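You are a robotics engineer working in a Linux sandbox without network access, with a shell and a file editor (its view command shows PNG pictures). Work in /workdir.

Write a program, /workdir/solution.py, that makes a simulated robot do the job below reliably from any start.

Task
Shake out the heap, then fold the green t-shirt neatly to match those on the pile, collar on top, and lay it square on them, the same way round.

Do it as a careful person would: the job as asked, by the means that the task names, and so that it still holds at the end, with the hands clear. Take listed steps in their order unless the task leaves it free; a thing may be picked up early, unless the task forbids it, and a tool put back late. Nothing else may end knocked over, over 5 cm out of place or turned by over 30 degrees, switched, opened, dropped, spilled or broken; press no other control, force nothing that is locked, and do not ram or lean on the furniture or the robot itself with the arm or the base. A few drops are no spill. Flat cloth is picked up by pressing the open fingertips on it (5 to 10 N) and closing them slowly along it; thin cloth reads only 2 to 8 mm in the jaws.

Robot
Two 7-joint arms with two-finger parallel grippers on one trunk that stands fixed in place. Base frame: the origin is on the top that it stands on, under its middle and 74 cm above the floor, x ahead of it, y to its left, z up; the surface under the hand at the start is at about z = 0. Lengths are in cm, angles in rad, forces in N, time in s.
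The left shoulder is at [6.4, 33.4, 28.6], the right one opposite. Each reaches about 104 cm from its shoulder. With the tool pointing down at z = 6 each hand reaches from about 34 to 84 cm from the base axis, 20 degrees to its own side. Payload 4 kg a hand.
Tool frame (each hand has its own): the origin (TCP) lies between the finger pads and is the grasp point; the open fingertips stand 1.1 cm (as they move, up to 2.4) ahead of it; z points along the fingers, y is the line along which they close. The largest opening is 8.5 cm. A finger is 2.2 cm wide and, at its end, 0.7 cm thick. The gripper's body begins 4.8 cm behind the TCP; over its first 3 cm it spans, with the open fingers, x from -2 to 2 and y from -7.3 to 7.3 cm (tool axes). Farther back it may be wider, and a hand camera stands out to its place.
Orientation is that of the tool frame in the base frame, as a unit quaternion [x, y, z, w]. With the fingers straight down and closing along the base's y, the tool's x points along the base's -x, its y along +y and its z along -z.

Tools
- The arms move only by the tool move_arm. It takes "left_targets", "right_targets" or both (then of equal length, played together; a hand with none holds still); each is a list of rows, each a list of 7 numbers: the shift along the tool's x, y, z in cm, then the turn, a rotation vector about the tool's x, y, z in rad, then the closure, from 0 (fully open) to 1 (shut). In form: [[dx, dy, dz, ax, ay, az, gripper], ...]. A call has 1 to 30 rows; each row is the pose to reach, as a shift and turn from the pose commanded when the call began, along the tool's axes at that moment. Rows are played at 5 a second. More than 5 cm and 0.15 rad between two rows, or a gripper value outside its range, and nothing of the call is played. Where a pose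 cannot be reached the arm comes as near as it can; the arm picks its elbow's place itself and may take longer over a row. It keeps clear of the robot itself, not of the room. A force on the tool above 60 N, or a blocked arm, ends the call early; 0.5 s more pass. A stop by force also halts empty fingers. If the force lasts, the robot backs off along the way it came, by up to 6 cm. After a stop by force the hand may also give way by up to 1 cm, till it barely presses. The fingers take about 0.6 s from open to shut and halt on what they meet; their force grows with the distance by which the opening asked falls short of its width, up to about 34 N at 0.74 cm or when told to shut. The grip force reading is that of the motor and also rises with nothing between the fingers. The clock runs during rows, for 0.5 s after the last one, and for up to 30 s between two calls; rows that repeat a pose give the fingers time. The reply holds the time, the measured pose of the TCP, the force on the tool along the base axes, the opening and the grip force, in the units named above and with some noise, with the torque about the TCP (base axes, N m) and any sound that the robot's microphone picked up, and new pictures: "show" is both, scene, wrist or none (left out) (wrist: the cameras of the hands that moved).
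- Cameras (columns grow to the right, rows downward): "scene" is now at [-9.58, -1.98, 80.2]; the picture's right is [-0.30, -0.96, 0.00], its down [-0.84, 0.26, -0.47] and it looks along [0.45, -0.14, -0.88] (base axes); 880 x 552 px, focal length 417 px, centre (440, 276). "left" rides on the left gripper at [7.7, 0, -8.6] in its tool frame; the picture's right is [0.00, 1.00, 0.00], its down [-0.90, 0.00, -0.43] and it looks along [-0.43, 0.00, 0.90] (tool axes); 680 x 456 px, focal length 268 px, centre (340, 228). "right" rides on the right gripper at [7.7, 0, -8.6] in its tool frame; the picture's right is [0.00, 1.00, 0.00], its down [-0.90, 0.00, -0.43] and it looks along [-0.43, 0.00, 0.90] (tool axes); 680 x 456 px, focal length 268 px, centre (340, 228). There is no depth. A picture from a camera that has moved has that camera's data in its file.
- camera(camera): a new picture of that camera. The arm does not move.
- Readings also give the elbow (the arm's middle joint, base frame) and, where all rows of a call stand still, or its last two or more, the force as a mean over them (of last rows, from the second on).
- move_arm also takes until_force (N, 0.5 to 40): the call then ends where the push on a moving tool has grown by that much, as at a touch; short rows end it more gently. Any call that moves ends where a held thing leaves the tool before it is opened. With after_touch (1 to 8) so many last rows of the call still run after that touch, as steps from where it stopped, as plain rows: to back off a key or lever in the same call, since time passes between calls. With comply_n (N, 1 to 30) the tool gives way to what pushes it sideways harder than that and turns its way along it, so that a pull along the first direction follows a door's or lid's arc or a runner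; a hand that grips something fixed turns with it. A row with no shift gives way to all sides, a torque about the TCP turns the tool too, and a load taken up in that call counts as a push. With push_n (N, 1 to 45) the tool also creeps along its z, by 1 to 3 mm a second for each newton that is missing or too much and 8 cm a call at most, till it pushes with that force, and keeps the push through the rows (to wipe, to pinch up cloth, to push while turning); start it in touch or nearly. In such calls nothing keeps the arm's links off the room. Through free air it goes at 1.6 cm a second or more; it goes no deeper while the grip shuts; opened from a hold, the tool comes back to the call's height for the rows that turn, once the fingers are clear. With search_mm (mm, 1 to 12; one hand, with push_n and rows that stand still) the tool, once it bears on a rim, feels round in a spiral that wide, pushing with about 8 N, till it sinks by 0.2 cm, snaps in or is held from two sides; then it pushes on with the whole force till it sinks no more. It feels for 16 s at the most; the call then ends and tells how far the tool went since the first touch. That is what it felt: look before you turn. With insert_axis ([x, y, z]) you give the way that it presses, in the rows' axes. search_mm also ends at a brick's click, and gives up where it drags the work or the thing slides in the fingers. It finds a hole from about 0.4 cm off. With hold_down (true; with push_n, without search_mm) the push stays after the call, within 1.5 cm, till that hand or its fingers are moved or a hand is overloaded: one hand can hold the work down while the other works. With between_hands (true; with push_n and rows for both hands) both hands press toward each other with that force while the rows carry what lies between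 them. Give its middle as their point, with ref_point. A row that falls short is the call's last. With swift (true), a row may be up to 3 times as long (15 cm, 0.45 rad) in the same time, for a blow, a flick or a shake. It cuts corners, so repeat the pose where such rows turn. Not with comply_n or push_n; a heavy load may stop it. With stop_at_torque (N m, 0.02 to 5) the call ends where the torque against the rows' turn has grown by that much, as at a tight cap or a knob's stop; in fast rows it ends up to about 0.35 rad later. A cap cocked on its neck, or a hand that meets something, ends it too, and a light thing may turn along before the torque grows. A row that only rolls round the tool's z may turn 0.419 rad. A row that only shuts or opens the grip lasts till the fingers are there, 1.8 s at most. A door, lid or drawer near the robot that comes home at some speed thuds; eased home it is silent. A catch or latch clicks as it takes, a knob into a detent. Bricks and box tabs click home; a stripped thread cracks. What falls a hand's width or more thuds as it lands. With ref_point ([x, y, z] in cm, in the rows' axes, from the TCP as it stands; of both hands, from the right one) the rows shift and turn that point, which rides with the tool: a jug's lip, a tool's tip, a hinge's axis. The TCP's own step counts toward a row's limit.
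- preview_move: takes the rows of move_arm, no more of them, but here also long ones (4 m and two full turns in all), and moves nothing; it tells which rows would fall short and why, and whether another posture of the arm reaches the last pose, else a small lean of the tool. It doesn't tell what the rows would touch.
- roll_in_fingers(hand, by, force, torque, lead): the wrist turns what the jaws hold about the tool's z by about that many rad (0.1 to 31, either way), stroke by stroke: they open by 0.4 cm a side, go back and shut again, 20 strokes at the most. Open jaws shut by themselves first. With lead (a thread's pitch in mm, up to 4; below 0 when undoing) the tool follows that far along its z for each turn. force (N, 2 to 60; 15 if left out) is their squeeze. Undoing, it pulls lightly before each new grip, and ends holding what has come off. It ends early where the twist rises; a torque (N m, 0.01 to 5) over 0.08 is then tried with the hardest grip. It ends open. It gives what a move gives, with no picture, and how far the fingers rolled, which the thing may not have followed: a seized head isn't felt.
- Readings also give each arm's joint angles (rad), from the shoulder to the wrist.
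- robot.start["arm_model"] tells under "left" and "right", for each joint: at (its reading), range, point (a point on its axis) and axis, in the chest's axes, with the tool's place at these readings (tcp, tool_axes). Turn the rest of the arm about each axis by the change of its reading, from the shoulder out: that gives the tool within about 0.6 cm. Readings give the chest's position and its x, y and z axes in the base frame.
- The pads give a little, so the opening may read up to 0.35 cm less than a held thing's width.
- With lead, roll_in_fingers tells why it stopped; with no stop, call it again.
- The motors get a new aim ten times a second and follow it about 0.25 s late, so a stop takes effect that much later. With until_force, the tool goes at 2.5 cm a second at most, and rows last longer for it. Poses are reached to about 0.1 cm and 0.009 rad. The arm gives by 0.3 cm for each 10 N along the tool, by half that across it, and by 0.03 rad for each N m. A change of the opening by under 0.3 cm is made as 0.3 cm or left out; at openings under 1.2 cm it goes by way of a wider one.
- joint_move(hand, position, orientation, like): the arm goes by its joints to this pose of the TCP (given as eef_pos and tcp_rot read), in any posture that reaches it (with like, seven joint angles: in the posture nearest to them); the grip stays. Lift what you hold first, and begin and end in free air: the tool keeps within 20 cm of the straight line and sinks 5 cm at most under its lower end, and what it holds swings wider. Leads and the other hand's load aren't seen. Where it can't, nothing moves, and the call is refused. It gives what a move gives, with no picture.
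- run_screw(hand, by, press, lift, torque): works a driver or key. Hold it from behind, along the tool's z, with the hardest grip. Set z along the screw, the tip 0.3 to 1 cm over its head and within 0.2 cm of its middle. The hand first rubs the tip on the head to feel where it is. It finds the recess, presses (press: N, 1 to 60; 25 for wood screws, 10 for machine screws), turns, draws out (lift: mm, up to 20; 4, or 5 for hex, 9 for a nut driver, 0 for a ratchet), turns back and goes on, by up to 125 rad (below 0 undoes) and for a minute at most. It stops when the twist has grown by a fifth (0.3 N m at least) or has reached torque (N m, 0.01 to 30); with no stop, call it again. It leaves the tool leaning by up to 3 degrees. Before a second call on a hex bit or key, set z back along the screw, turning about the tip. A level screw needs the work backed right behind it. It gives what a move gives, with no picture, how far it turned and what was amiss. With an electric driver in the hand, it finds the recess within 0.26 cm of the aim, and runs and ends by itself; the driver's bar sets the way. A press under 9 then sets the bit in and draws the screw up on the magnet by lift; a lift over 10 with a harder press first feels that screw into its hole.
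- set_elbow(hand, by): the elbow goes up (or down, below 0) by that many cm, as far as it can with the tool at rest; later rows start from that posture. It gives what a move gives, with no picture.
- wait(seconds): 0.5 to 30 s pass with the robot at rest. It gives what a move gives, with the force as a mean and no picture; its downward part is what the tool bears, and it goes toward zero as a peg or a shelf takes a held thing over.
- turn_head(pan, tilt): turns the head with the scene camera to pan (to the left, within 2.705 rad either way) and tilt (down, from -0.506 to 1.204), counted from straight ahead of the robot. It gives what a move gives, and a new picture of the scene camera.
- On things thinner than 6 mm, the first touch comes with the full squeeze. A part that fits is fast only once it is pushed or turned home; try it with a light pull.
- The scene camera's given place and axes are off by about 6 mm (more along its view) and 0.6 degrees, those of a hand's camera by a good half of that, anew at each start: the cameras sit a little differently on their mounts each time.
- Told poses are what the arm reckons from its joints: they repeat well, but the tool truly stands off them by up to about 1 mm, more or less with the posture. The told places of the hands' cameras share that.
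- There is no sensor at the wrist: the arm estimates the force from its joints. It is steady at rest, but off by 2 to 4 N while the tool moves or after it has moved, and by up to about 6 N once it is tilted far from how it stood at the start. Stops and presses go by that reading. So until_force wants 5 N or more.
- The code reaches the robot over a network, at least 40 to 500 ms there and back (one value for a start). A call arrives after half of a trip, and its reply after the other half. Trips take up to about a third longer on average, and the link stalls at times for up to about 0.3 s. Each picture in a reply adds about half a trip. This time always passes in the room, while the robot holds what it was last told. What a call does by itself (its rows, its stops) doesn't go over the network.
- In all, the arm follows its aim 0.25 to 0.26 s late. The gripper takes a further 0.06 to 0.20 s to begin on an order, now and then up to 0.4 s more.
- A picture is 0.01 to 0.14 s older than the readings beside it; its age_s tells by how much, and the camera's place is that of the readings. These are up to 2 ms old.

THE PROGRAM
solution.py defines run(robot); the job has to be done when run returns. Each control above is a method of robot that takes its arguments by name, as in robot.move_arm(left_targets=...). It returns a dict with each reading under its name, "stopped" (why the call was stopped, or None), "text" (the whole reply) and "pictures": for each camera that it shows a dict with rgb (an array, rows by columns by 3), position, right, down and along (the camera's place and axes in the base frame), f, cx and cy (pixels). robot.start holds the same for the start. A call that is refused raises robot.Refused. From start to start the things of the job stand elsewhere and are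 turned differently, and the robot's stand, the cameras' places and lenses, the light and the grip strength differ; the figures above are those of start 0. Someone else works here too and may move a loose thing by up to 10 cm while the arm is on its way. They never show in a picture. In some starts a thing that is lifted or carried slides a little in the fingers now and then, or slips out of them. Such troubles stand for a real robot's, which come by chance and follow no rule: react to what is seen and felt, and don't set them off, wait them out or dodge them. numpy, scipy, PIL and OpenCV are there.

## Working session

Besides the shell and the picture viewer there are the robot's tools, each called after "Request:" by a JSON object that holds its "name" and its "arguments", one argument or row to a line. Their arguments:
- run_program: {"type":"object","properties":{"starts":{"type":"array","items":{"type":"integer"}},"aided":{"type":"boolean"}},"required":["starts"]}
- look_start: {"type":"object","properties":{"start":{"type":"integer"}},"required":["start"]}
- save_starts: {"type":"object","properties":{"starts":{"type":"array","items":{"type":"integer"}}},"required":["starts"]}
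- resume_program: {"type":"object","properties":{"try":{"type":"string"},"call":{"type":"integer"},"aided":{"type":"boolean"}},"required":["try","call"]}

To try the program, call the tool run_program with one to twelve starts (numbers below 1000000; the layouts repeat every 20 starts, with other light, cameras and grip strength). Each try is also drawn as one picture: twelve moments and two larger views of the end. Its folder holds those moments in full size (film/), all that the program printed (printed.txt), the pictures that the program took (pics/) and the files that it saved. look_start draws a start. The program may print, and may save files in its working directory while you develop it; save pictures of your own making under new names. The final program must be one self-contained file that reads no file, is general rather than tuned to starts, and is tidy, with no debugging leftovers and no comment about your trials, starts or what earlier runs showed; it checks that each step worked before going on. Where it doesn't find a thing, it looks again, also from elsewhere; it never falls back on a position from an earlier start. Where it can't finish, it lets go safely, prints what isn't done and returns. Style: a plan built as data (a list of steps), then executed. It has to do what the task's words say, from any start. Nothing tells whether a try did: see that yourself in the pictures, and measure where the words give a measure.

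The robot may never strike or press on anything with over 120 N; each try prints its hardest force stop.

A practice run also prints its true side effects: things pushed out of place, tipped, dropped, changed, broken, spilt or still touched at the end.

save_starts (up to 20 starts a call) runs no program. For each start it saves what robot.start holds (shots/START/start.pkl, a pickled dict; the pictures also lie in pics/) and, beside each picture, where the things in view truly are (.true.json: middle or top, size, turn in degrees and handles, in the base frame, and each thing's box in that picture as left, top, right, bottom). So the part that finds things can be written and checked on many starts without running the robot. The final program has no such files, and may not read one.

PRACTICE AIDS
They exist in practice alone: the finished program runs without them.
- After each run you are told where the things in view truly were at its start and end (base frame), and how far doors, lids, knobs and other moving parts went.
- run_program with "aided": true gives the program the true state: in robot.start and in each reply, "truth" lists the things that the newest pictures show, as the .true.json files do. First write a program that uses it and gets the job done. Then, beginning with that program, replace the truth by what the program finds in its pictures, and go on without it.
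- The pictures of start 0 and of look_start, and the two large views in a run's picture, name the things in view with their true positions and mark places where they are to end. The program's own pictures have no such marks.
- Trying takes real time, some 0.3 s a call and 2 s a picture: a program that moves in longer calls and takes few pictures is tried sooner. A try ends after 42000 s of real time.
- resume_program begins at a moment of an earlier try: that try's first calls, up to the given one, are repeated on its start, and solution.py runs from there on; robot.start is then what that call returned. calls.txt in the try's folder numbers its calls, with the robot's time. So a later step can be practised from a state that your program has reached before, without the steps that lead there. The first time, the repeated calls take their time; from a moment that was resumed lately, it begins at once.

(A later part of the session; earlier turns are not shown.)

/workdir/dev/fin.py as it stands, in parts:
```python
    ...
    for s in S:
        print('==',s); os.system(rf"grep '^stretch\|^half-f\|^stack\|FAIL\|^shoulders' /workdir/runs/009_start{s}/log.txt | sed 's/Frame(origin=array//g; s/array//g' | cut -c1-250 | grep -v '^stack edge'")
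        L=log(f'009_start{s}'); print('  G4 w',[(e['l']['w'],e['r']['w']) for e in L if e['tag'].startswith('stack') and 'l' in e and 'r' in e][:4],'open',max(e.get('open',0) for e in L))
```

Request:
{"name": "run_program", "arguments": {
  "starts": [0,1,2,3,4,5,6,7,8,9,10,11],
  "aided": true
}}

```text
start 0: the program ran to its end; ended at 252 s after 80 calls; force stops 0; side effects: none; picture: runs/012_start0/film.png
truly, at the start (base frame, cm): green club t-shirt middle [24.3, -17.7, 3.4], its own corners (two of the hem, then the upper outer ends) [[28.8, -11.1, 0.1], [25.2, -17.3, 0.1], [13.7, -15.3, 0.1], [33.7, -18.3, 0.1]], the middle of its top edge [17.0, -23.0, 0.8], 19% lying open; folded green t-shirt middle [42.0, -34.9, 5.2], turned 129.0 degrees; folded green t-shirt middle [40.8, -35.2, 3.1], turned 130.0 degrees; folded green t-shirt middle [41.5, -35.0, 1.0], turned 128.0 degrees
truly, at the end (base frame, cm): green club t-shirt middle [42.0, -34.1, 7.4], its own corners (two of the hem, then the upper outer ends) [[37.3, -42.2, 6.4], [33.6, -38.7, 6.7], [40.7, -37.2, 6.8], [40.4, -33.5, 6.3]], the middle of its top edge [33.2, -40.0, 6.7], 29% lying open; folded green t-shirt middle [42.0, -34.9, 5.2], turned 129.0 degrees; folded green t-shirt middle [40.8, -35.2, 3.1], turned 130.0 degrees; folded green t-shirt middle [41.5, -35.0, 1.0], turned 128.0 degrees

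start 1: the program ran to its end; ended at 305 s after 90 calls; force stops 0; side effects: none; picture: runs/012_start1/film.png
truly, at the start (base frame, cm): green club t-shirt middle [27.8, -10.8, 3.4], its own corners (two of the hem, then the upper outer ends) [[31.5, -3.8, 0.1], [28.5, -10.3, 0.1], [16.9, -9.5, 0.1], [37.1, -10.4, 0.1]], the middle of its top edge [21.0, -16.8, 0.8], 20% lying open; folded green t-shirt middle [45.5, -28.1, 5.2], turned 150.0 degrees; folded green t-shirt middle [44.9, -29.1, 3.1], turned 151.0 degrees; folded green t-shirt middle [45.8, -29.0, 1.0], turned 148.0 degrees
truly, at the end (base frame, cm): green club t-shirt middle [45.4, -27.6, 7.5], its own corners (two of the hem, then the upper outer ends) [[43.9, -37.5, 6.4], [38.4, -33.6, 7.3], [46.8, -31.9, 7.8], [44.4, -27.4, 6.9]], the middle of its top edge [39.5, -35.9, 8.1], 29% lying open; folded green t-shirt middle [45.5, -28.1, 5.2], turned 150.0 degrees; folded green t-shirt middle [44.9, -29.1, 3.1], turned 151.0 degrees; folded green t-shirt middle [45.8, -29.0, 1.0], turned 148.0 degrees

start 2: the program ran to its end; ended at 238 s after 78 calls; force stops 0; side effects: none; picture: runs/012_start2/film.png
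truly, at the start (base frame, cm): green club t-shirt middle [22.5, -15.1, 3.4], its own corners (two of the hem, then the upper outer ends) [[28.6, -9.9, 0.1], [23.4, -14.9, 0.1], [12.9, -9.9, 0.1], [31.3, -18.2, 0.1]], the middle of its top edge [14.0, -18.2, 0.8], 20% lying open; folded green t-shirt middle [39.1, -33.5, 5.2], turned 112.0 degrees; folded green t-shirt middle [38.2, -33.7, 3.1], turned 113.0 degrees; folded green t-shirt middle [39.2, -34.1, 1.0], turned 110.0 degrees
truly, at the end (base frame, cm): green club t-shirt middle [40.6, -33.5, 7.6], its own corners (two of the hem, then the upper outer ends) [[31.8, -37.8, 6.4], [30.2, -35.4, 6.4], [37.9, -37.9, 7.5], [41.7, -31.4, 6.7]], the middle of its top edge [33.5, -38.6, 7.3], 27% lying open; folded green t-shirt middle [39.1, -33.5, 5.2], turned 112.0 degrees; folded green t-shirt middle [38.2, -33.7, 3.1], turned 113.0 degrees; folded green t-shirt middle [39.2, -34.1, 1.0], turned 110.0 degrees

start 3: the program ran to its end; ended at 446 s after 140 calls; force stops 0; side effects: none; picture: runs/012_start3/film.png
truly, at the start (base frame, cm): green club t-shirt middle [25.9, -8.4, 3.4], its own corners (two of the hem, then the upper outer ends) [[32.9, -4.5, 0.1], [26.8, -8.4, 0.1], [17.5, -1.2, 0.1], [33.9, -13.2, 0.1]], the middle of its top edge [16.9, -9.6, 0.8], 20% lying open; folded green t-shirt middle [34.1, -32.6, 5.2], turned 160.0 degrees; folded green t-shirt middle [33.3, -33.2, 3.1], turned 161.0 degrees; folded green t-shirt middle [34.1, -32.8, 1.0], turned 159.0 degrees
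truly, at the end (base frame, cm): green club t-shirt middle [34.2, -32.3, 7.3], its own corners (two of the hem, then the upper outer ends) [[33.3, -40.7, 6.4], [29.4, -38.7, 6.9], [36.3, -33.4, 8.0], [32.2, -34.0, 6.3]], the middle of its top edge [28.8, -41.7, 6.6], 30% lying open; folded green t-shirt middle [34.1, -32.6, 5.2], turned 160.0 degrees; folded green t-shirt middle [33.3, -33.2, 3.1], turned 161.0 degrees; folded green t-shirt middle [34.1, -32.8, 1.0], turned 159.0 degrees

start 4: the program ran to its end; ended at 245 s after 73 calls; force stops 0; side effects: none; picture: runs/012_start4/film.png
truly, at the start (base frame, cm): green club t-shirt middle [0.6, 15.9, 3.4], its own corners (two of the hem, then the upper outer ends) [[7.7, 19.5, 0.1], [1.5, 15.9, 0.1], [-7.5, 23.3, 0.1], [8.4, 10.8, 0.1]], the middle of its top edge [-8.4, 14.9, 0.8], 20% lying open; folded green t-shirt middle [16.3, -9.3, 5.2], turned 140.0 degrees; folded green t-shirt middle [15.7, -10.5, 3.1], turned 142.0 degrees; folded green t-shirt middle [16.3, -10.3, 1.0], turned 139.0 degrees
truly, at the end (base frame, cm): green club t-shirt middle [17.0, -8.3, 7.6], its own corners (two of the hem, then the upper outer ends) [[11.4, -13.7, 6.4], [9.5, -11.5, 6.6], [16.2, -11.1, 8.0], [15.8, -6.0, 7.3]], the middle of its top edge [12.2, -18.4, 6.5], 28% lying open; folded green t-shirt middle [16.6, -9.8, 5.2], turned 138.0 degrees; folded green t-shirt middle [15.8, -10.7, 3.1], turned 140.0 degrees; folded green t-shirt middle [16.3, -10.2, 1.0], turned 139.0 degrees

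start 5: the program ran to its end; ended at 276 s after 96 calls; force stops 0; side effects: none; picture: runs/012_start5/film.png
truly, at the start (base frame, cm): green club t-shirt middle [17.9, -14.0, 3.4], its own corners (two of the hem, then the upper outer ends) [[20.9, -6.6, 0.1], [18.7, -13.4, 0.1], [7.0, -13.7, 0.1], [27.2, -12.7, 0.1]], the middle of its top edge [11.8, -20.7, 0.8], 20% lying open; folded green t-shirt middle [45.2, -24.5, 5.2], turned 124.0 degrees; folded green t-shirt middle [43.8, -24.3, 3.1], turned 126.0 degrees; folded green t-shirt middle [44.7, -24.5, 1.0], turned 123.0 degrees
truly, at the end (base frame, cm): green club t-shirt middle [45.6, -24.6, 7.4], its own corners (two of the hem, then the upper outer ends) [[38.7, -29.9, 6.4], [36.3, -26.0, 6.8], [45.1, -28.6, 7.5], [43.1, -22.5, 6.3]], the middle of its top edge [36.8, -30.5, 6.6], 29% lying open; folded green t-shirt middle [45.2, -24.5, 5.2], turned 124.0 degrees; folded green t-shirt middle [43.8, -24.3, 3.1], turned 126.0 degrees; folded green t-shirt middle [44.7, -24.5, 1.0], turned 123.0 degrees

start 6: the program ran to its end; ended at 338 s after 97 calls; force stops 0; side effects: none; picture: runs/012_start6/film.png
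truly, at the start (base frame, cm): green club t-shirt middle [24.2, -16.9, 3.4], its own corners (two of the hem, then the upper outer ends) [[26.4, -9.2, 0.1], [24.9, -16.3, 0.1], [13.3, -17.9, 0.1], [33.3, -14.6, 0.1]], the middle of its top edge [18.9, -24.2, 0.8], 20% lying open; folded green t-shirt middle [38.1, -32.8, 5.2], turned 117.0 degrees; folded green t-shirt middle [37.0, -32.9, 3.1], turned 118.0 degrees; folded green t-shirt middle [37.9, -33.2, 1.0], turned 116.0 degrees
truly, at the end (base frame, cm): green club t-shirt middle [38.3, -32.6, 7.5], its own corners (two of the hem, then the upper outer ends) [[32.0, -37.3, 6.4], [31.5, -33.2, 6.8], [38.5, -36.0, 7.7], [35.4, -30.5, 6.3]], the middle of its top edge [28.6, -37.3, 6.7], 28% lying open; folded green t-shirt middle [38.1, -32.8, 5.2], turned 117.0 degrees; folded green t-shirt middle [37.0, -32.9, 3.1], turned 118.0 degrees; folded green t-shirt middle [37.9, -33.2, 1.0], turned 116.0 degrees

start 7: the program ran to its end; ended at 402 s after 129 calls; force stops 0; side effects: none; picture: runs/012_start7/film.png
truly, at the start (base frame, cm): green club t-shirt middle [28.4, -11.8, 3.4], its own corners (two of the hem, then the upper outer ends) [[33.9, -6.1, 0.1], [29.3, -11.6, 0.1], [18.3, -7.6, 0.1], [37.5, -14.0, 0.1]], the middle of its top edge [20.3, -15.8, 0.8], 20% lying open; folded green t-shirt middle [46.0, -32.2, 5.2], turned 152.0 degrees; folded green t-shirt middle [45.3, -33.1, 3.1], turned 153.0 degrees; folded green t-shirt middle [46.2, -33.0, 1.0], turned 151.0 degrees
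truly, at the end (base frame, cm): green club t-shirt middle [36.2, -3.3, -1.0], its own corners (two of the hem, then the upper outer ends) [[11.5, -8.9, 0.2], [21.5, 18.1, 0.2], [44.4, 4.4, -16.5], [33.3, -16.9, 1.7]], the middle of its top edge [54.4, -10.3, 0.2], 73% lying open

start 8: the program ran to its end; ended at 247 s after 74 calls; force stops 0; side effects: none; picture: runs/012_start8/film.png
truly, at the start (base frame, cm): green club t-shirt middle [-0.8, 15.7, 3.4], its own corners (two of the hem, then the upper outer ends) [[5.2, 21.0, 0.1], [0.1, 15.9, 0.1], [-10.4, 20.9, 0.1], [8.1, 12.7, 0.1]], the middle of its top edge [-9.3, 12.5, 0.8], 20% lying open; folded green t-shirt middle [22.3, -3.0, 5.2], turned 146.0 degrees; folded green t-shirt middle [21.8, -4.2, 3.1], turned 147.0 degrees; folded green t-shirt middle [22.6, -4.1, 1.0], turned 144.0 degrees
truly, at the end (base frame, cm): green club t-shirt middle [22.8, -3.1, 7.5], its own corners (two of the hem, then the upper outer ends) [[18.1, -13.4, 6.4], [13.9, -6.2, 7.0], [24.4, -6.4, 7.5], [18.9, -1.2, 6.3]], the middle of its top edge [17.2, -10.6, 7.6], 27% lying open; folded green t-shirt middle [22.5, -3.2, 5.2], turned 145.0 degrees; folded green t-shirt middle [21.9, -4.3, 3.1], turned 147.0 degrees; folded green t-shirt middle [22.6, -4.1, 1.0], turned 144.0 degrees

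start 9: the program ran to its end; ended at 332 s after 101 calls; force stops 0; side effects: none; picture: runs/012_start9/film.png
truly, at the start (base frame, cm): green club t-shirt middle [25.0, -17.0, 3.4], its own corners (two of the hem, then the upper outer ends) [[28.7, -9.9, 0.1], [25.8, -16.5, 0.1], [14.1, -15.6, 0.1], [34.3, -16.6, 0.1]], the middle of its top edge [18.2, -23.0, 0.8], 20% lying open; folded green t-shirt middle [43.7, -25.0, 5.2], turned 141.0 degrees; folded green t-shirt middle [43.1, -26.2, 3.1], turned 142.0 degrees; folded green t-shirt middle [43.8, -25.9, 1.0], turned 139.0 degrees
truly, at the end (base frame, cm): green club t-shirt middle [16.7, 7.0, 3.4], its own corners (two of the hem, then the upper outer ends) [[19.8, 0.8, 1.1], [21.2, 8.3, 0.1], [10.4, 9.9, 0.1], [19.7, 0.5, 0.1]], the middle of its top edge [16.1, 0.8, 0.2], 15% lying open

start 10: the program ran to its end; ended at 368 s after 92 calls; force stops 0; side effects: none; picture: runs/012_start10/film.png
truly, at the start (base frame, cm): green club t-shirt middle [17.2, -10.0, 3.4], its own corners (two of the hem, then the upper outer ends) [[24.1, -5.9, 0.1], [18.1, -10.0, 0.1], [8.7, -3.1, 0.1], [25.3, -14.6, 0.1]], the middle of its top edge [8.3, -11.5, 0.8], 20% lying open; folded green t-shirt middle [44.9, -30.9, 5.2], turned 140.0 degrees; folded green t-shirt middle [44.3, -32.0, 3.1], turned 141.0 degrees; folded green t-shirt middle [44.9, -31.8, 1.0], turned 138.0 degrees
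truly, at the end (base frame, cm): green club t-shirt middle [15.3, 15.1, 3.2], its own corners (two of the hem, then the upper outer ends) [[17.4, 9.0, 0.2], [18.2, 16.7, 0.9], [10.3, 15.6, 3.7], [13.6, 4.4, 1.1]], the middle of its top edge [16.1, 15.2, 5.4], 17% lying open; bronze injector middle [-20.5, 20.0, 0.9], turned 147.0 degrees; red handwheel middle [-15.2, 25.8, 0.9], turned 135.0 degrees; steam whistle middle [-9.0, 31.5, 0.9], turned 125.0 degrees; scrap tray middle [-17.0, 40.3, 1.3], turned 135.0 degrees; pressure gauge middle [-2.5, 37.9, 1.0], turned 143.0 degrees; leaflet middle [-52.2, 26.3, 13.3], turned 135.0 degrees

start 11: the program ran to its end; ended at 110 s after 42 calls; force stops 1, the hardest at 124 N; side effects: ts shirt is still touched; picture: runs/012_start11/film.png
truly, at the start (base frame, cm): green club t-shirt middle [29.6, -14.3, 3.4], its own corners (two of the hem, then the upper outer ends) [[32.3, -6.8, 0.1], [30.2, -13.7, 0.1], [18.6, -14.4, 0.1], [38.8, -12.6, 0.1]], the middle of its top edge [23.7, -21.2, 0.8], 20% lying open; folded green t-shirt middle [51.0, -27.7, 5.2], turned 121.0 degrees; folded green t-shirt middle [49.6, -27.6, 3.1], turned 122.0 degrees; folded green t-shirt middle [50.6, -27.9, 1.0], turned 120.0 degrees
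truly, at the end (base frame, cm): green club t-shirt middle [34.6, 33.2, 10.0], its own corners (two of the hem, then the upper outer ends) [[34.5, 27.2, -13.2], [25.0, 32.5, 4.4], [34.3, 33.7, 36.4], [36.0, 36.2, -10.4]], the middle of its top edge [41.6, 28.8, 13.3], 11% lying open
```

```bash
cd /workdir/dev; for s in 0 1 2 3 4 5 6 7 8 9 10 11; do echo "== $s"; grep '^FAULT\|^half-f\|^stack\|FAIL\|^Could\|^Not\|^The\|^the\|Error\|Trouble\|^hem\|    !' ../runs/012_start$s/log.txt | sed 's/Frame(origin=array//g; s/array//g' | cut -c1-260; done
```

```text
== 0
hem ([38.47,  4.07,  0.4 ]), angle=27.067895321307784) 0.292959812360585 ([32.64,  2.3 ,  0.4 ]), angle=27.067895321307784) 31.897538969343593
half-folded ([18.86,  1.41,  0.4 ]), angle=22.5) ([31.76,  6.76,  0.4 ]), angle=23.102259739928712) bow 0.24 length 22.47 back [6.2 7.5 6.5 7.3 5.7] sides (([29.33,  6.08,  0.4 ]), angle=23.102259739928712), 32.96253643488689)
stack print [-3.3  1.9] -2.5
stack over [[-1.2, -0.8, 0.3, 0.5, 0.4, 0.2, -0.0, -0.2, -0.2], [-0.5, -0.5, -0.3, -0.5, -0.5, -0.1, -0.2, -0.7, -1.5], [1.4, 1.4, 1.5, 1.7, 1.8, 2.0, 2.1, 2.2, 2.2], [0.4, 0.4, 0.5, 0.2, 0.1, 0.3, 0.4, 0.5, 0.1]]
The shirt lies folded on the pile.
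FAILED Traceback (most recent call last):
    raise Trouble(self.readings["stopped"])
<run_path>.Trouble: stopped in row 3 (right hand): the held thing left the tool; the commanded pose is now the measured one
== 1
hem ([39.31,  3.98,  0.4 ]), angle=25.363200235652172) 0.2946737918183093 ([33.61,  2.  ,  0.4 ]), angle=25.363200235652172) 32.06888921587551
half-folded ([18.42,  1.24,  0.4 ]), angle=23.0) ([30.87,  6.53,  0.4 ]), angle=22.823242820681386) bow 0.18 length 22.03 back [7.9 7.8 7.8 7.7 6.2] sides (([28.19,  6.47,  0.4 ]), angle=22.823242820681386), 32.482345756788305)
stack print [-3.   1.1] 0.5
stack over [[-0.9, -0.2, -0.2, -0.4, -0.4, -0.6, -0.6, -0.7, -1.0], [-0.3, 0.2, -0.3, -0.4, -0.3, 0.2, 0.2, -0.4, -1.4], [1.5, 1.6, 1.6, 1.4, 1.5, 1.5, 1.4, 1.6, 1.5], [-0.2, 0.1, 0.5, 0.8, 1.0, 1.0, 1.0, 1.3, 1.2]]
The shirt lies folded on the pile.
stack print [-3.   1.1] 0.0
stack over [[-0.9, -0.6, -0.4, -0.4, -0.4, -0.5, -0.7, -0.7, -1.0], [-0.3, 0.5, -0.3, -0.4, -0.3, -0.2, 0.0, -0.3, -1.3], [1.5, 1.6, 1.4, 1.4, 1.5, 1.4, 1.3, 1.4, 1.2], [0.1, 0.4, 0.7, 1.2, 1.3, 1.3, 1.3, 1.6, 1.3]]
== 2
hem ([38.9 ,  4.15,  0.4 ]), angle=25.493549627628568) 0.2489586540013189 ([33.4 ,  1.74,  0.4 ]), angle=25.493549627628568) 31.81064837679331
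half-folded ([18.99,  1.71,  0.4 ]), angle=24.0) ([31.4 ,  7.24,  0.4 ]), angle=23.695672937182948) bow 0.23 length 22.09 back [6.5 6.5 6.9 6.9 5.9] sides (([29.18,  6.07,  0.4 ]), angle=23.695672937182948), 31.916003235312445)
stack print [-1.6 -2.7] 14.0
stack over [[-0.1, 2.4, 2.0, 1.3, 0.6, -0.1, -0.2, -0.3, -0.3], [-10.3, -1.9, -0.4, -0.7, -0.7, -0.6, -0.6, -0.6, -0.7], [0.6, 0.6, 0.4, -0.0, -0.5, -0.3, -0.4, -0.5, -0.3], [-0.1, 1.1, 2.0, 1.5, 1.2, 0.9, 0.7, 0.6, 0.2]]
Could not check the stack: the shirt does not lie square on the pile.
Not done: check the stack.
FAILED Traceback (most recent call last):
    raise Trouble(self.readings["stopped"])
<run_path>.Trouble: stopped in row 3 (right hand): the held thing left the tool; the commanded pose is now the measured one
== 3
FAULT ('shake_out/pinch', 'left', 'miss', 1)
Could not shake out the heap: nothing is in the left hand.
hem ([33.59,  3.66,  0.4 ]), angle=23.823909941251802) 0.23184691459500392 ([28.39,  0.59,  0.4 ]), angle=23.823909941251802) 32.120598423921564
Could not fold it in half: nothing is in the right hand.
Could not fold it in half: no printed green cloth is in view.
Could not fold it in half: no printed green cloth is in view.
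hem ([34.71,  3.07,  0.4 ]), angle=24.01650286816046) 0.1927538829223745 ([29.72, -0.47,  0.4 ]), angle=24.01650286816046) 31.854816762168337
half-folded ([18.5 ,  0.82,  0.4 ]), angle=24.5) ([31.33,  6.66,  0.4 ]), angle=24.207874244777067) bow 0.27 length 22.6 back [7.  7.4 7.3 7.2 5.9] sides (([28.72,  6.37,  0.4 ]), angle=24.207874244777067), 31.778866047715567)
stack print [-3.2  1.8] -3.5
stack over [[-1.0, -0.7, -0.6, -0.5, -0.4, -0.4, -0.4, -0.3, -0.3], [-0.1, 0.2, 0.3, 0.2, 0.3, 0.4, 0.1, -0.1, -1.0], [1.2, 1.3, 1.3, 1.3, 1.3, 1.2, 1.2, 1.4, 1.2], [1.0, 1.0, 1.3, 1.3, 1.3, 1.2, 1.1, 1.2, 1.2]]
The shirt lies folded on the pile.
stack print [-3.2  1.7] -3.5
stack over [[-1.0, -0.6, -0.4, -0.5, -0.4, -0.5, -0.4, -0.1, -0.3], [-0.2, 0.2, 0.3, 0.4, 0.3, 0.4, 0.1, -0.1, -1.0], [1.1, 1.3, 1.3, 1.2, 1.3, 1.1, 1.2, 1.4, 1.2], [1.2, 1.2, 1.1, 1.6, 1.4, 1.6, 1.5, 1.4, 1.5]]
== 4
hem ([ 4.67, 25.69,  0.4 ]), angle=81.68695720587321) 0.21040871034649716 ([ 2.71, 19.91,  0.4 ]), angle=81.68695720587321) 31.85050435997708
half-folded ([ 19.12, -13.61,   6.97]), angle=50.5) ([27.29, -3.69,  6.97]), angle=51.4975231154273) bow 0.51 length 21.36 back [8.8 7.8 8.7 6.9 4.2] sides (([23.68, -4.01,  6.97]), angle=51.4975231154273), 23.95271565114828)
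stack print [-2.4 -1. ] 6.0
stack over [[-2.6, 1.2, 1.0, 0.7, 0.3, 0.1, -0.1, -0.1, -0.1], [-1.6, -0.9, -0.6, -0.2, -1.0, -1.0, -0.4, -0.8, -1.2], [1.0, 0.9, 0.7, 0.8, 0.6, 0.5, 0.7, 0.6, 0.5], [1.2, 0.9, 0.8, 0.8, 0.7, 0.5, 0.3, 0.1, -0.2]]
The shirt lies folded on the pile.
== 5
hem ([38.36,  4.33,  0.4 ]), angle=26.38449942052767) 0.2210475033450291 ([32.74,  2.15,  0.4 ]), angle=26.38449942052767) 32.067356861586816
FAULT ('spread/pinch', 'right', 'miss', 1)
Could not spread the shirt: nothing is in the right hand.
hem ([38.13,  4.42,  0.4 ]), angle=29.141302308408807) 0.3936752646497357 ([32.46,  2.26,  0.4 ]), angle=29.141302308408807) 32.18037824399121
half-folded ([18.57,  1.89,  0.4 ]), angle=26.0) ([30.74,  7.82,  0.4 ]), angle=24.640457814778777) bow 0.36 length 22.03 back [6.6 7.9 7.2 7.7 6.8] sides (([28.28,  7.18,  0.4 ]), angle=24.640457814778777), 33.10327278105904)
stack print [-3.3 -0.5] 0.5
stack over [[-1.1, -0.5, -0.3, -0.3, -0.4, -0.5, -0.4, -0.4, -0.3], [-0.4, -0.3, 0.2, 0.4, 0.5, 0.5, 0.6, 0.5, -0.2], [0.6, 0.8, 0.7, 0.7, 0.6, 0.6, 0.5, 0.6, 1.1], [1.0, 0.8, 0.9, 1.1, 1.1, 1.2, 1.2, 1.4, 1.5]]
The shirt lies folded on the pile.
stack print [-3.3 -0.3] -0.5
stack over [[-1.4, -0.7, -0.5, -0.5, -0.5, -0.6, -0.6, -0.4, -0.3], [-0.9, -0.3, 0.2, 0.2, 0.3, 0.4, 0.3, 0.3, -0.2], [0.3, 0.6, 0.7, 0.6, 0.5, 0.4, 0.4, 0.4, 1.0], [1.3, 1.2, 1.2, 1.3, 1.4, 1.6, 1.6, 1.7, 1.5]]
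== 6
hem ([37.77,  4.18,  0.4 ]), angle=27.029849749982542) 0.30984659111871815 ([32.03,  2.22,  0.4 ]), angle=27.029849749982542) 32.05660169756307
FAULT ('halve/pinch', 'left', 'miss', 1)
Could not fold it in half: nothing is in the left hand.
half-folded ([18.37,  1.51,  0.4 ]), angle=23.5) ([31.17,  7.07,  0.4 ]), angle=23.710074376673592) bow 0.19 length 22.46 back [7.1 8.  8.  7.8 6.9] sides (([28.91,  5.99,  0.4 ]), angle=23.710074376673592), 32.925649927074076)
stack print [-3.5  0.2] -1.5
stack over [[-4.2, 0.3, 0.3, 0.3, 0.0, -0.1, -0.2, -0.3, -0.6], [-0.6, 0.2, 0.1, -0.0, -0.1, -0.1, 0.7, -0.0, -0.4], [0.9, 1.1, 1.0, 0.7, 0.6, 0.7, 0.6, 1.0, 0.9], [0.9, 0.9, 1.0, 0.9, 0.8, 0.5, -0.1, -0.5, -0.8]]
The shirt lies folded on the pile.
stack print [-3.4  0.3] -2.5
stack over [[-3.3, -0.2, -0.1, -0.1, -0.1, -0.3, -0.3, -0.3, -0.6], [-0.6, 0.2, -0.0, -0.0, -0.1, -0.1, 0.7, -0.0, -0.4], [0.9, 0.9, 1.0, 0.7, 0.6, 0.7, 0.6, 1.0, 0.9], [0.9, 0.9, 1.0, 1.1, 1.0, 0.7, 0.2, -0.3, -0.6]]
== 7
hem ([38.04,  4.04,  0.4 ]), angle=27.89647381293654) 0.2809067350379583 ([32.23,  2.17,  0.4 ]), angle=27.89647381293654) 32.143592722825595
half-folded ([19.11,  1.69,  0.4 ]), angle=27.0) ([31.02,  7.76,  0.4 ]), angle=25.592860239789125) bow 0.28 length 21.87 back [7.  8.3 7.4 8.  6.5] sides (([28.76,  6.71,  0.4 ]), angle=25.592860239789125), 33.76340202197943)
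FAULT ('stack/pinch', 'right', 'miss', 2)
Could not fold it onto the pile: nothing is in the right hand.
half-folded ([19.68,  2.56,  0.4 ]), angle=31.0) ([31.08,  9.41,  0.4 ]), angle=29.159560741654047) bow 0.36 length 21.8 back [7.2 8.5 7.9 8.5 7.6] sides (([29.76,  6.64,  0.4 ]), angle=29.159560741654047), 29.247960161341727)
FAULT ('stack/pinch', 'right', 'miss', 1)
Could not fold it onto the pile: nothing is in the right hand.
hem ([38.67,  3.45,  0.4 ]), angle=9.907034331648296) 0.4926654197246991 ([33.46, -1.59,  0.4 ]), angle=9.907034331648296) 31.86680476143809
Could not fold it in half: no printed green cloth is in view.
Could not fold it in half: no printed green cloth is in view.
Could not fold it in half: no printed green cloth is in view.
hem ([36.09,  2.15,  0.4 ]), angle=7.172828882691981) 0.45822496370854315 ([30.64, -2.57,  0.4 ]), angle=7.172828882691981) 33.64119379057715
Could not fold it in half: no printed green cloth is in view.
Not done: fold it in half; fold it onto the pile; check the stack.
== 8
hem ([ 3.82, 27.26,  0.4 ]), angle=82.3783199729536) 0.3233392726498049 ([ 2.87, 21.33,  0.4 ]), angle=82.3783199729536) 32.60874403003001
half-folded ([23.4 , -5.42,  6.8 ]), angle=56.0) ([30.53,  5.15,  6.8 ]), angle=56.868807347894716) bow 0.8 length 21.24 back [8.  8.8 8.5 8.1 5.8] sides (([28.03,  3.79,  6.8 ]), angle=56.868807347894716), 25.60058684051387)
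stack print [-2.  -1.4] 2.5
stack over [[-0.3, 0.3, 0.0, -0.4, -0.4, -0.4, -0.5, -0.6, -2.9], [0.3, 0.8, 0.0, 0.2, 0.3, 0.3, 1.1, 1.0, -0.3], [-0.8, -0.5, -0.0, -0.0, 0.3, 0.2, -0.3, -0.3, -0.3], [0.5, 0.8, 0.8, 1.0, 1.0, 1.0, 1.0, 1.0, 1.1]]
The shirt lies folded on the pile.
== 9
hem ([34.34,  1.13,  0.4 ]), angle=22.92288258479925) 0.2933386340570363 ([29.43, -2.68,  0.4 ]), angle=22.92288258479925) 32.32263717099744
half-folded ([18.81,  1.95,  0.4 ]), angle=25.0) ([30.48,  7.4 ,  0.4 ]), angle=24.63691276441586) bow 0.19 length 21.38 back [7.9 8.4 7.9 8.2 7.5] sides (([28.17,  6.44,  0.4 ]), angle=24.63691276441586), 33.80042343145447)
FAULT ('stack', 'left', 'slip', 1)
Could not fold it onto the pile: nothing is in the left hand.
Could not fold it onto the pile: no printed green cloth is in view.
Could not shake out the heap: stopped in row 11 (left hand): the held thing left the tool; the commanded pose is now the measured one.
Could not shake out the heap: stopped in row 10 (right hand): the held thing left the tool; the commanded pose is now the measured one.
Could not shake out the heap: nothing is in the left hand.
FAILED Traceback (most recent call last):
    if s.__dict__.get("t", 0) > V["limit"] and tag == "shake_out/pinch/travel": raise SystemError("time")
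SystemError: time
== 10
hem ([37.79,  3.66,  0.4 ]), angle=28.356940706816296) 0.2388752805095009 ([31.96,  1.83,  0.4 ]), angle=28.356940706816296) 31.974621257189305
FAULT ('halve/shake', 'right', 'slip', 1)
Could not fold it in half: nothing is in the right hand.
Could not fold it in half: no printed green cloth is in view.
Could not fold it in half: no printed green cloth is in view.
    ! stops so far: 1
Could not shake out the heap: stopped in row 11 (right hand): the arm was blocked; the commanded pose is now the measured one.
    ! stops so far: 1
    ! stops so far: 1
    ! stops so far: 1
    ! stops so far: 1
    ! stops so far: 1
    ! stops so far: 1
    ! stops so far: 1
    ! stops so far: 1
    ! stops so far: 1
Could not shake out the heap: stopped in row 10 (right hand): the held thing left the tool; the commanded pose is now the measured one.
    ! stops so far: 1
    ! stops so far: 1
    ! stops so far: 1
    ! stops so far: 1
    ! stops so far: 1
    ! stops so far: 1
    ! stops so far: 1
    ! stops so far: 1
    ! stops so far: 1
    ! stops so far: 1
    ! stops so far: 1
    ! stops so far: 1
Could not shake out the heap: nothing is in the left hand.
    ! stops so far: 1
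    ! stops so far: 1
    ! stops so far: 1
    ! stops so far: 1
    ! stops so far: 1
    ! stops so far: 1
FAILED Traceback (most recent call last):
    if s.__dict__.get("t", 0) > V["limit"] and tag == "shake_out/pinch/travel": raise SystemError("time")
SystemError: time
== 11
FAULT ('shake_out/shake', 'right', 'slip', 1)
Could not shake out the heap: nothing is in the right hand.
    ! left hand out of reach, approached as far as the arm can: row 12 (row 12: the arm would meet the other arm; short by 1.4 cm and 0.052 rad)
Could not shake out the heap: the green shirt is not in view.
    ! right hand out of reach, approached as far as the arm can: row 11 (row 11: the arm would meet the other arm; short by 2.3 cm and 0.035 rad)
    ! the right forearm leant on something, up to 38 N
    ! stops so far: 1, the hardest at 124 N
Could not shake out the heap: stopped in row 11 (right hand): the force on the tool passed its limit at 124 N (the readings are from after the stop); the commanded pose is now the measured one.
    ! stops so far: 1, the hardest at 124 N
    ! right hand out of reach, approached as far as the arm can: row 9 (row 9: the arm would meet the other arm; short by 3.1 cm and 0.105 rad)
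    ! stops so far: 1, the hardest at 124 N
    ! the right wrist leant on something, up to 57 N
    ! stops so far: 2, the hardest at 124 N
Could not shake out the heap: stopped in row 10 (right hand): the arm was blocked; the commanded pose is now the measured one.
Not done: shake out the heap; spread the shirt; fold it in half; fold it onto the pile; check the stack.
FAILED Traceback (most recent call last):
TypeError: unsupported operand type(s) for -: 'NoneType' and 'float'
```

```bash
cd /workdir/dev; sed -n '/^FAULT/,$p' ../runs/012_start11/log.txt | cut -c1-220 | grep -v "^    P" | head -90
```

```text
FAULT ('shake_out/shake', 'right', 'slip', 1)
#25 shake_out/shake move_arm rows=8 t=71.3 real=928 PIC  
    l p=[20.96, 22.38, 42.06] F=[-0.1, -0.6, -0.1] w=0.4 g=21.1 q=[0.96, -0.32, 0.2, 1.74, 0.06, 1.71, 0.38] 
    r p=[41.22, -21.16, 42.09] F=[0.8, 1.4, 0.7] w=0.0 g=27.7 q=[0.53, 0.14, 0.25, 1.35, -0.03, 1.66, -1.41]
    T [21.4, 20.7, 15.0] [[16.2, 25.1, 0.3], [18.6, 12.9, 9.0], [21.1, 22.1, 40.1], [17.3, 14.7, 0.1]] [24.3, 24.4, 16.4] 0.12
Could not shake out the heap: nothing is in the right hand.
#26 let_go move_arm rows=28 t=74.8 real=1052   
    l p=[18.36, -13.91, 41.92] F=[-1.4, 0.0, 1.2] w=0.36 g=33.8 q=[1.3, 0.44, -0.18, 0.94, 0.22, 1.78, -1.59] 
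    r p=[39.71, -11.86, 41.98] F=[2.2, 0.1, 1.1] w=0.0 g=28.2 q=[0.57, 0.31, 0.05, 1.13, -0.03, 1.84, -0.17]
    ! left hand out of reach, approached as far as the arm can: row 12 (row 12: the arm would meet the other arm; short by 1.4 cm and 0.052 rad)
    T [20.1, -12.1, 14.5] [[27.7, -1.9, 0.6], [13.2, -11.7, 7.9], [19.2, -13.7, 40.1], [14.0, -4.0, 0.1]] [26.2, -13.4, 16.7] 0.15
#27 shake_out/search turn_head rows= t=75.9 real=1075 PIC 
    T [20.2, -12.1, 14.5] [[27.7, -1.9, 0.6], [12.6, -12.7, 7.9], [19.3, -13.7, 40.1], [14.0, -4.0, 0.1]] [26.2, -13.3, 16.7] 0.16
#28 shake_out/look/travel joint_move rows=0 t=83.5 real=1247   
    l p=[34.01, 34.0, 38.41] F=[0.0, -0.2, -0.7] w=0.36 g=35.0 q=[0.0, -0.08, 0.04, 1.69, 0.0, 1.53, 0.73]
    T [34.8, 33.1, 10.0] [[33.8, 27.0, -13.2], [25.8, 36.7, 4.4], [34.3, 33.7, 36.4], [36.3, 35.8, -10.3]] [41.3, 27.3, 13.5] 0.11
#29 shake_out/look/look_down/travel joint_move rows=0 t=91.1 real=1431   
    r p=[27.0, -6.93, 38.47] F=[1.8, 1.2, 0.6] w=0.0 g=28.2 q=[0.98, 0.13, 0.03, 1.48, 0.07, 1.64, -2.53]
    T [34.9, 33.1, 10.0] [[32.2, 27.6, -13.2], [27.1, 38.8, 4.3], [34.3, 33.7, 36.4], [37.2, 35.1, -10.3]] [39.7, 25.9, 13.5] 0.11
#30 shake_out/look/look_down camera rows= t=None real=1434 PIC 
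    T [34.9, 33.1, 10.0] [[32.1, 27.6, -13.2], [27.1, 38.8, 4.3], [34.3, 33.7, 36.4], [37.2, 35.1, -10.3]] [39.7, 25.9, 13.5] 0.11
Could not shake out the heap: the green shirt is not in view.
#31 shake_out/search turn_head rows= t=92.3 real=1461 PIC 
    T [34.9, 33.1, 10.0] [[32.1, 27.6, -13.2], [27.1, 38.8, 4.3], [34.3, 33.7, 36.4], [37.2, 35.1, -10.3]] [39.7, 25.9, 13.5] 0.11
#32 shake_out/look/look_down/travel joint_move REFUSED it found no way there; nothing moved
#33 shake_out/look/look_down/travel move_arm rows=12 t=95.3 real=1526   
    r p=[39.67, 34.73, 38.44] F=[-0.2, -36.6, -0.8] w=3.48 g=0.1 q=[1.08, 0.59, -0.08, 1.05, 0.12, 0.76, -2.49]
    ! right hand out of reach, approached as far as the arm can: row 11 (row 11: the arm would meet the other arm; short by 2.3 cm and 0.035 rad)
    T [35.4, 34.8, 10.2] [[33.1, 29.6, -13.1], [27.8, 40.7, 4.6], [34.6, 35.0, 36.6], [37.6, 37.4, -10.0]] [40.7, 27.8, 13.7] 0.1
#34 shake_out/look/look_down camera rows= t=None real=1529 PIC 
    T [35.4, 34.8, 10.3] [[33.2, 29.7, -13.1], [27.8, 40.7, 4.7], [34.6, 35.0, 36.6], [37.7, 37.5, -10.0]] [40.6, 27.7, 13.8] 0.1
#35 shake_out/pinch/travel joint_move REFUSED it found no way there; nothing moved
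#36 shake_out/pinch/travel move_arm rows=14 t=100.4 real=1643  stopped in row 11 (right hand): the force on the tool passed its limit at 124 N (the readings are from after the stop); the commanded pose is now the measure
    r p=[50.92, 24.54, 13.5] F=[0.6, -0.5, 1.3] w=3.48 g=0.1 q=[0.18, 1.63, -0.74, 1.45, 1.29, -1.16, -2.22]
    ! the right forearm leant on something, up to 38 N
    ! stops so far: 1, the hardest at 124 N
    T [34.9, 33.1, 10.0] [[32.1, 27.8, -13.2], [26.8, 38.3, 4.3], [34.3, 33.7, 36.4], [37.3, 35.1, -10.3]] [39.8, 26.0, 13.5] 0.11
Could not shake out the heap: stopped in row 11 (right hand): the force on the tool passed its limit at 124 N (the readings are from after the stop); the commanded pose is now the measured one.
#37 shake_out/search turn_head rows= t=101.5 real=1663 PIC 
    ! stops so far: 1, the hardest at 124 N
    T [34.9, 33.1, 10.0] [[32.0, 27.7, -13.2], [26.7, 38.2, 4.3], [34.3, 33.7, 36.4], [37.3, 35.1, -10.4]] [39.7, 25.9, 13.5] 0.11
#38 shake_out/look/look_down/travel joint_move REFUSED it found no way there; nothing moved
#39 shake_out/look/look_down/travel move_arm rows=9 t=104.5 real=1725   
    r p=[42.81, 39.57, 33.75] F=[10.0, -20.5, -15.6] w=3.48 g=0.0 q=[1.09, 0.68, 0.0, 1.18, -0.12, 0.36, -2.2]
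    ! right hand out of reach, approached as far as the arm can: row 9 (row 9: the arm would meet the other arm; short by 3.1 cm and 0.105 rad)
    ! stops so far: 1, the hardest at 124 N
    T [33.6, 35.1, 11.4] [[35.9, 29.6, -12.1], [24.2, 32.5, 5.6], [34.2, 34.7, 37.2], [34.0, 38.3, -8.6]] [41.4, 32.2, 15.4] 0.11
#40 shake_out/look/look_down camera rows= t=None real=1728 PIC 
    T [33.7, 35.0, 11.4] [[35.9, 29.6, -12.0], [24.6, 31.8, 5.5], [34.2, 34.7, 37.2], [34.3, 38.3, -8.7]] [41.5, 32.1, 15.5] 0.11
#41 shake_out/pinch/travel joint_move REFUSED it found no way there; nothing moved
#42 shake_out/pinch/travel move_arm rows=12 t=109.8 real=1851  stopped in row 10 (right hand): the arm was blocked; the commanded pose is now the measured one 
    r p=[50.27, 32.49, 12.78] F=[-0.3, 2.8, 0.2] w=3.48 g=0.1 q=[0.26, 1.8, -1.04, 1.13, 1.67, -0.9, -2.4]
    ! the right wrist leant on something, up to 57 N
    ! stops so far: 2, the hardest at 124 N
    T [34.6, 33.2, 10.0] [[34.4, 27.3, -13.2], [25.0, 32.6, 4.4], [34.3, 33.7, 36.4], [35.9, 36.2, -10.4]] [41.6, 28.8, 13.3] 0.11
Could not shake out the heap: stopped in row 10 (right hand): the arm was blocked; the commanded pose is now the measured one.
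Not done: shake out the heap; spread the shirt; fold it in half; fold it onto the pile; check the stack.
FAILED Traceback (most recent call last):
  File "solution.py", line 891, in run
    if job.site.cramped or abs(wrap(job.laid_along - job.pile.frame.angle)) > 0.01: job.robot.camera(camera="scene"); return
                                    ~~~~~~~~~~~~~~~^~~~~~~~~~~~~~~~~~~~~~
TypeError: unsupported operand type(s) for -: 'NoneType' and 'float'
```

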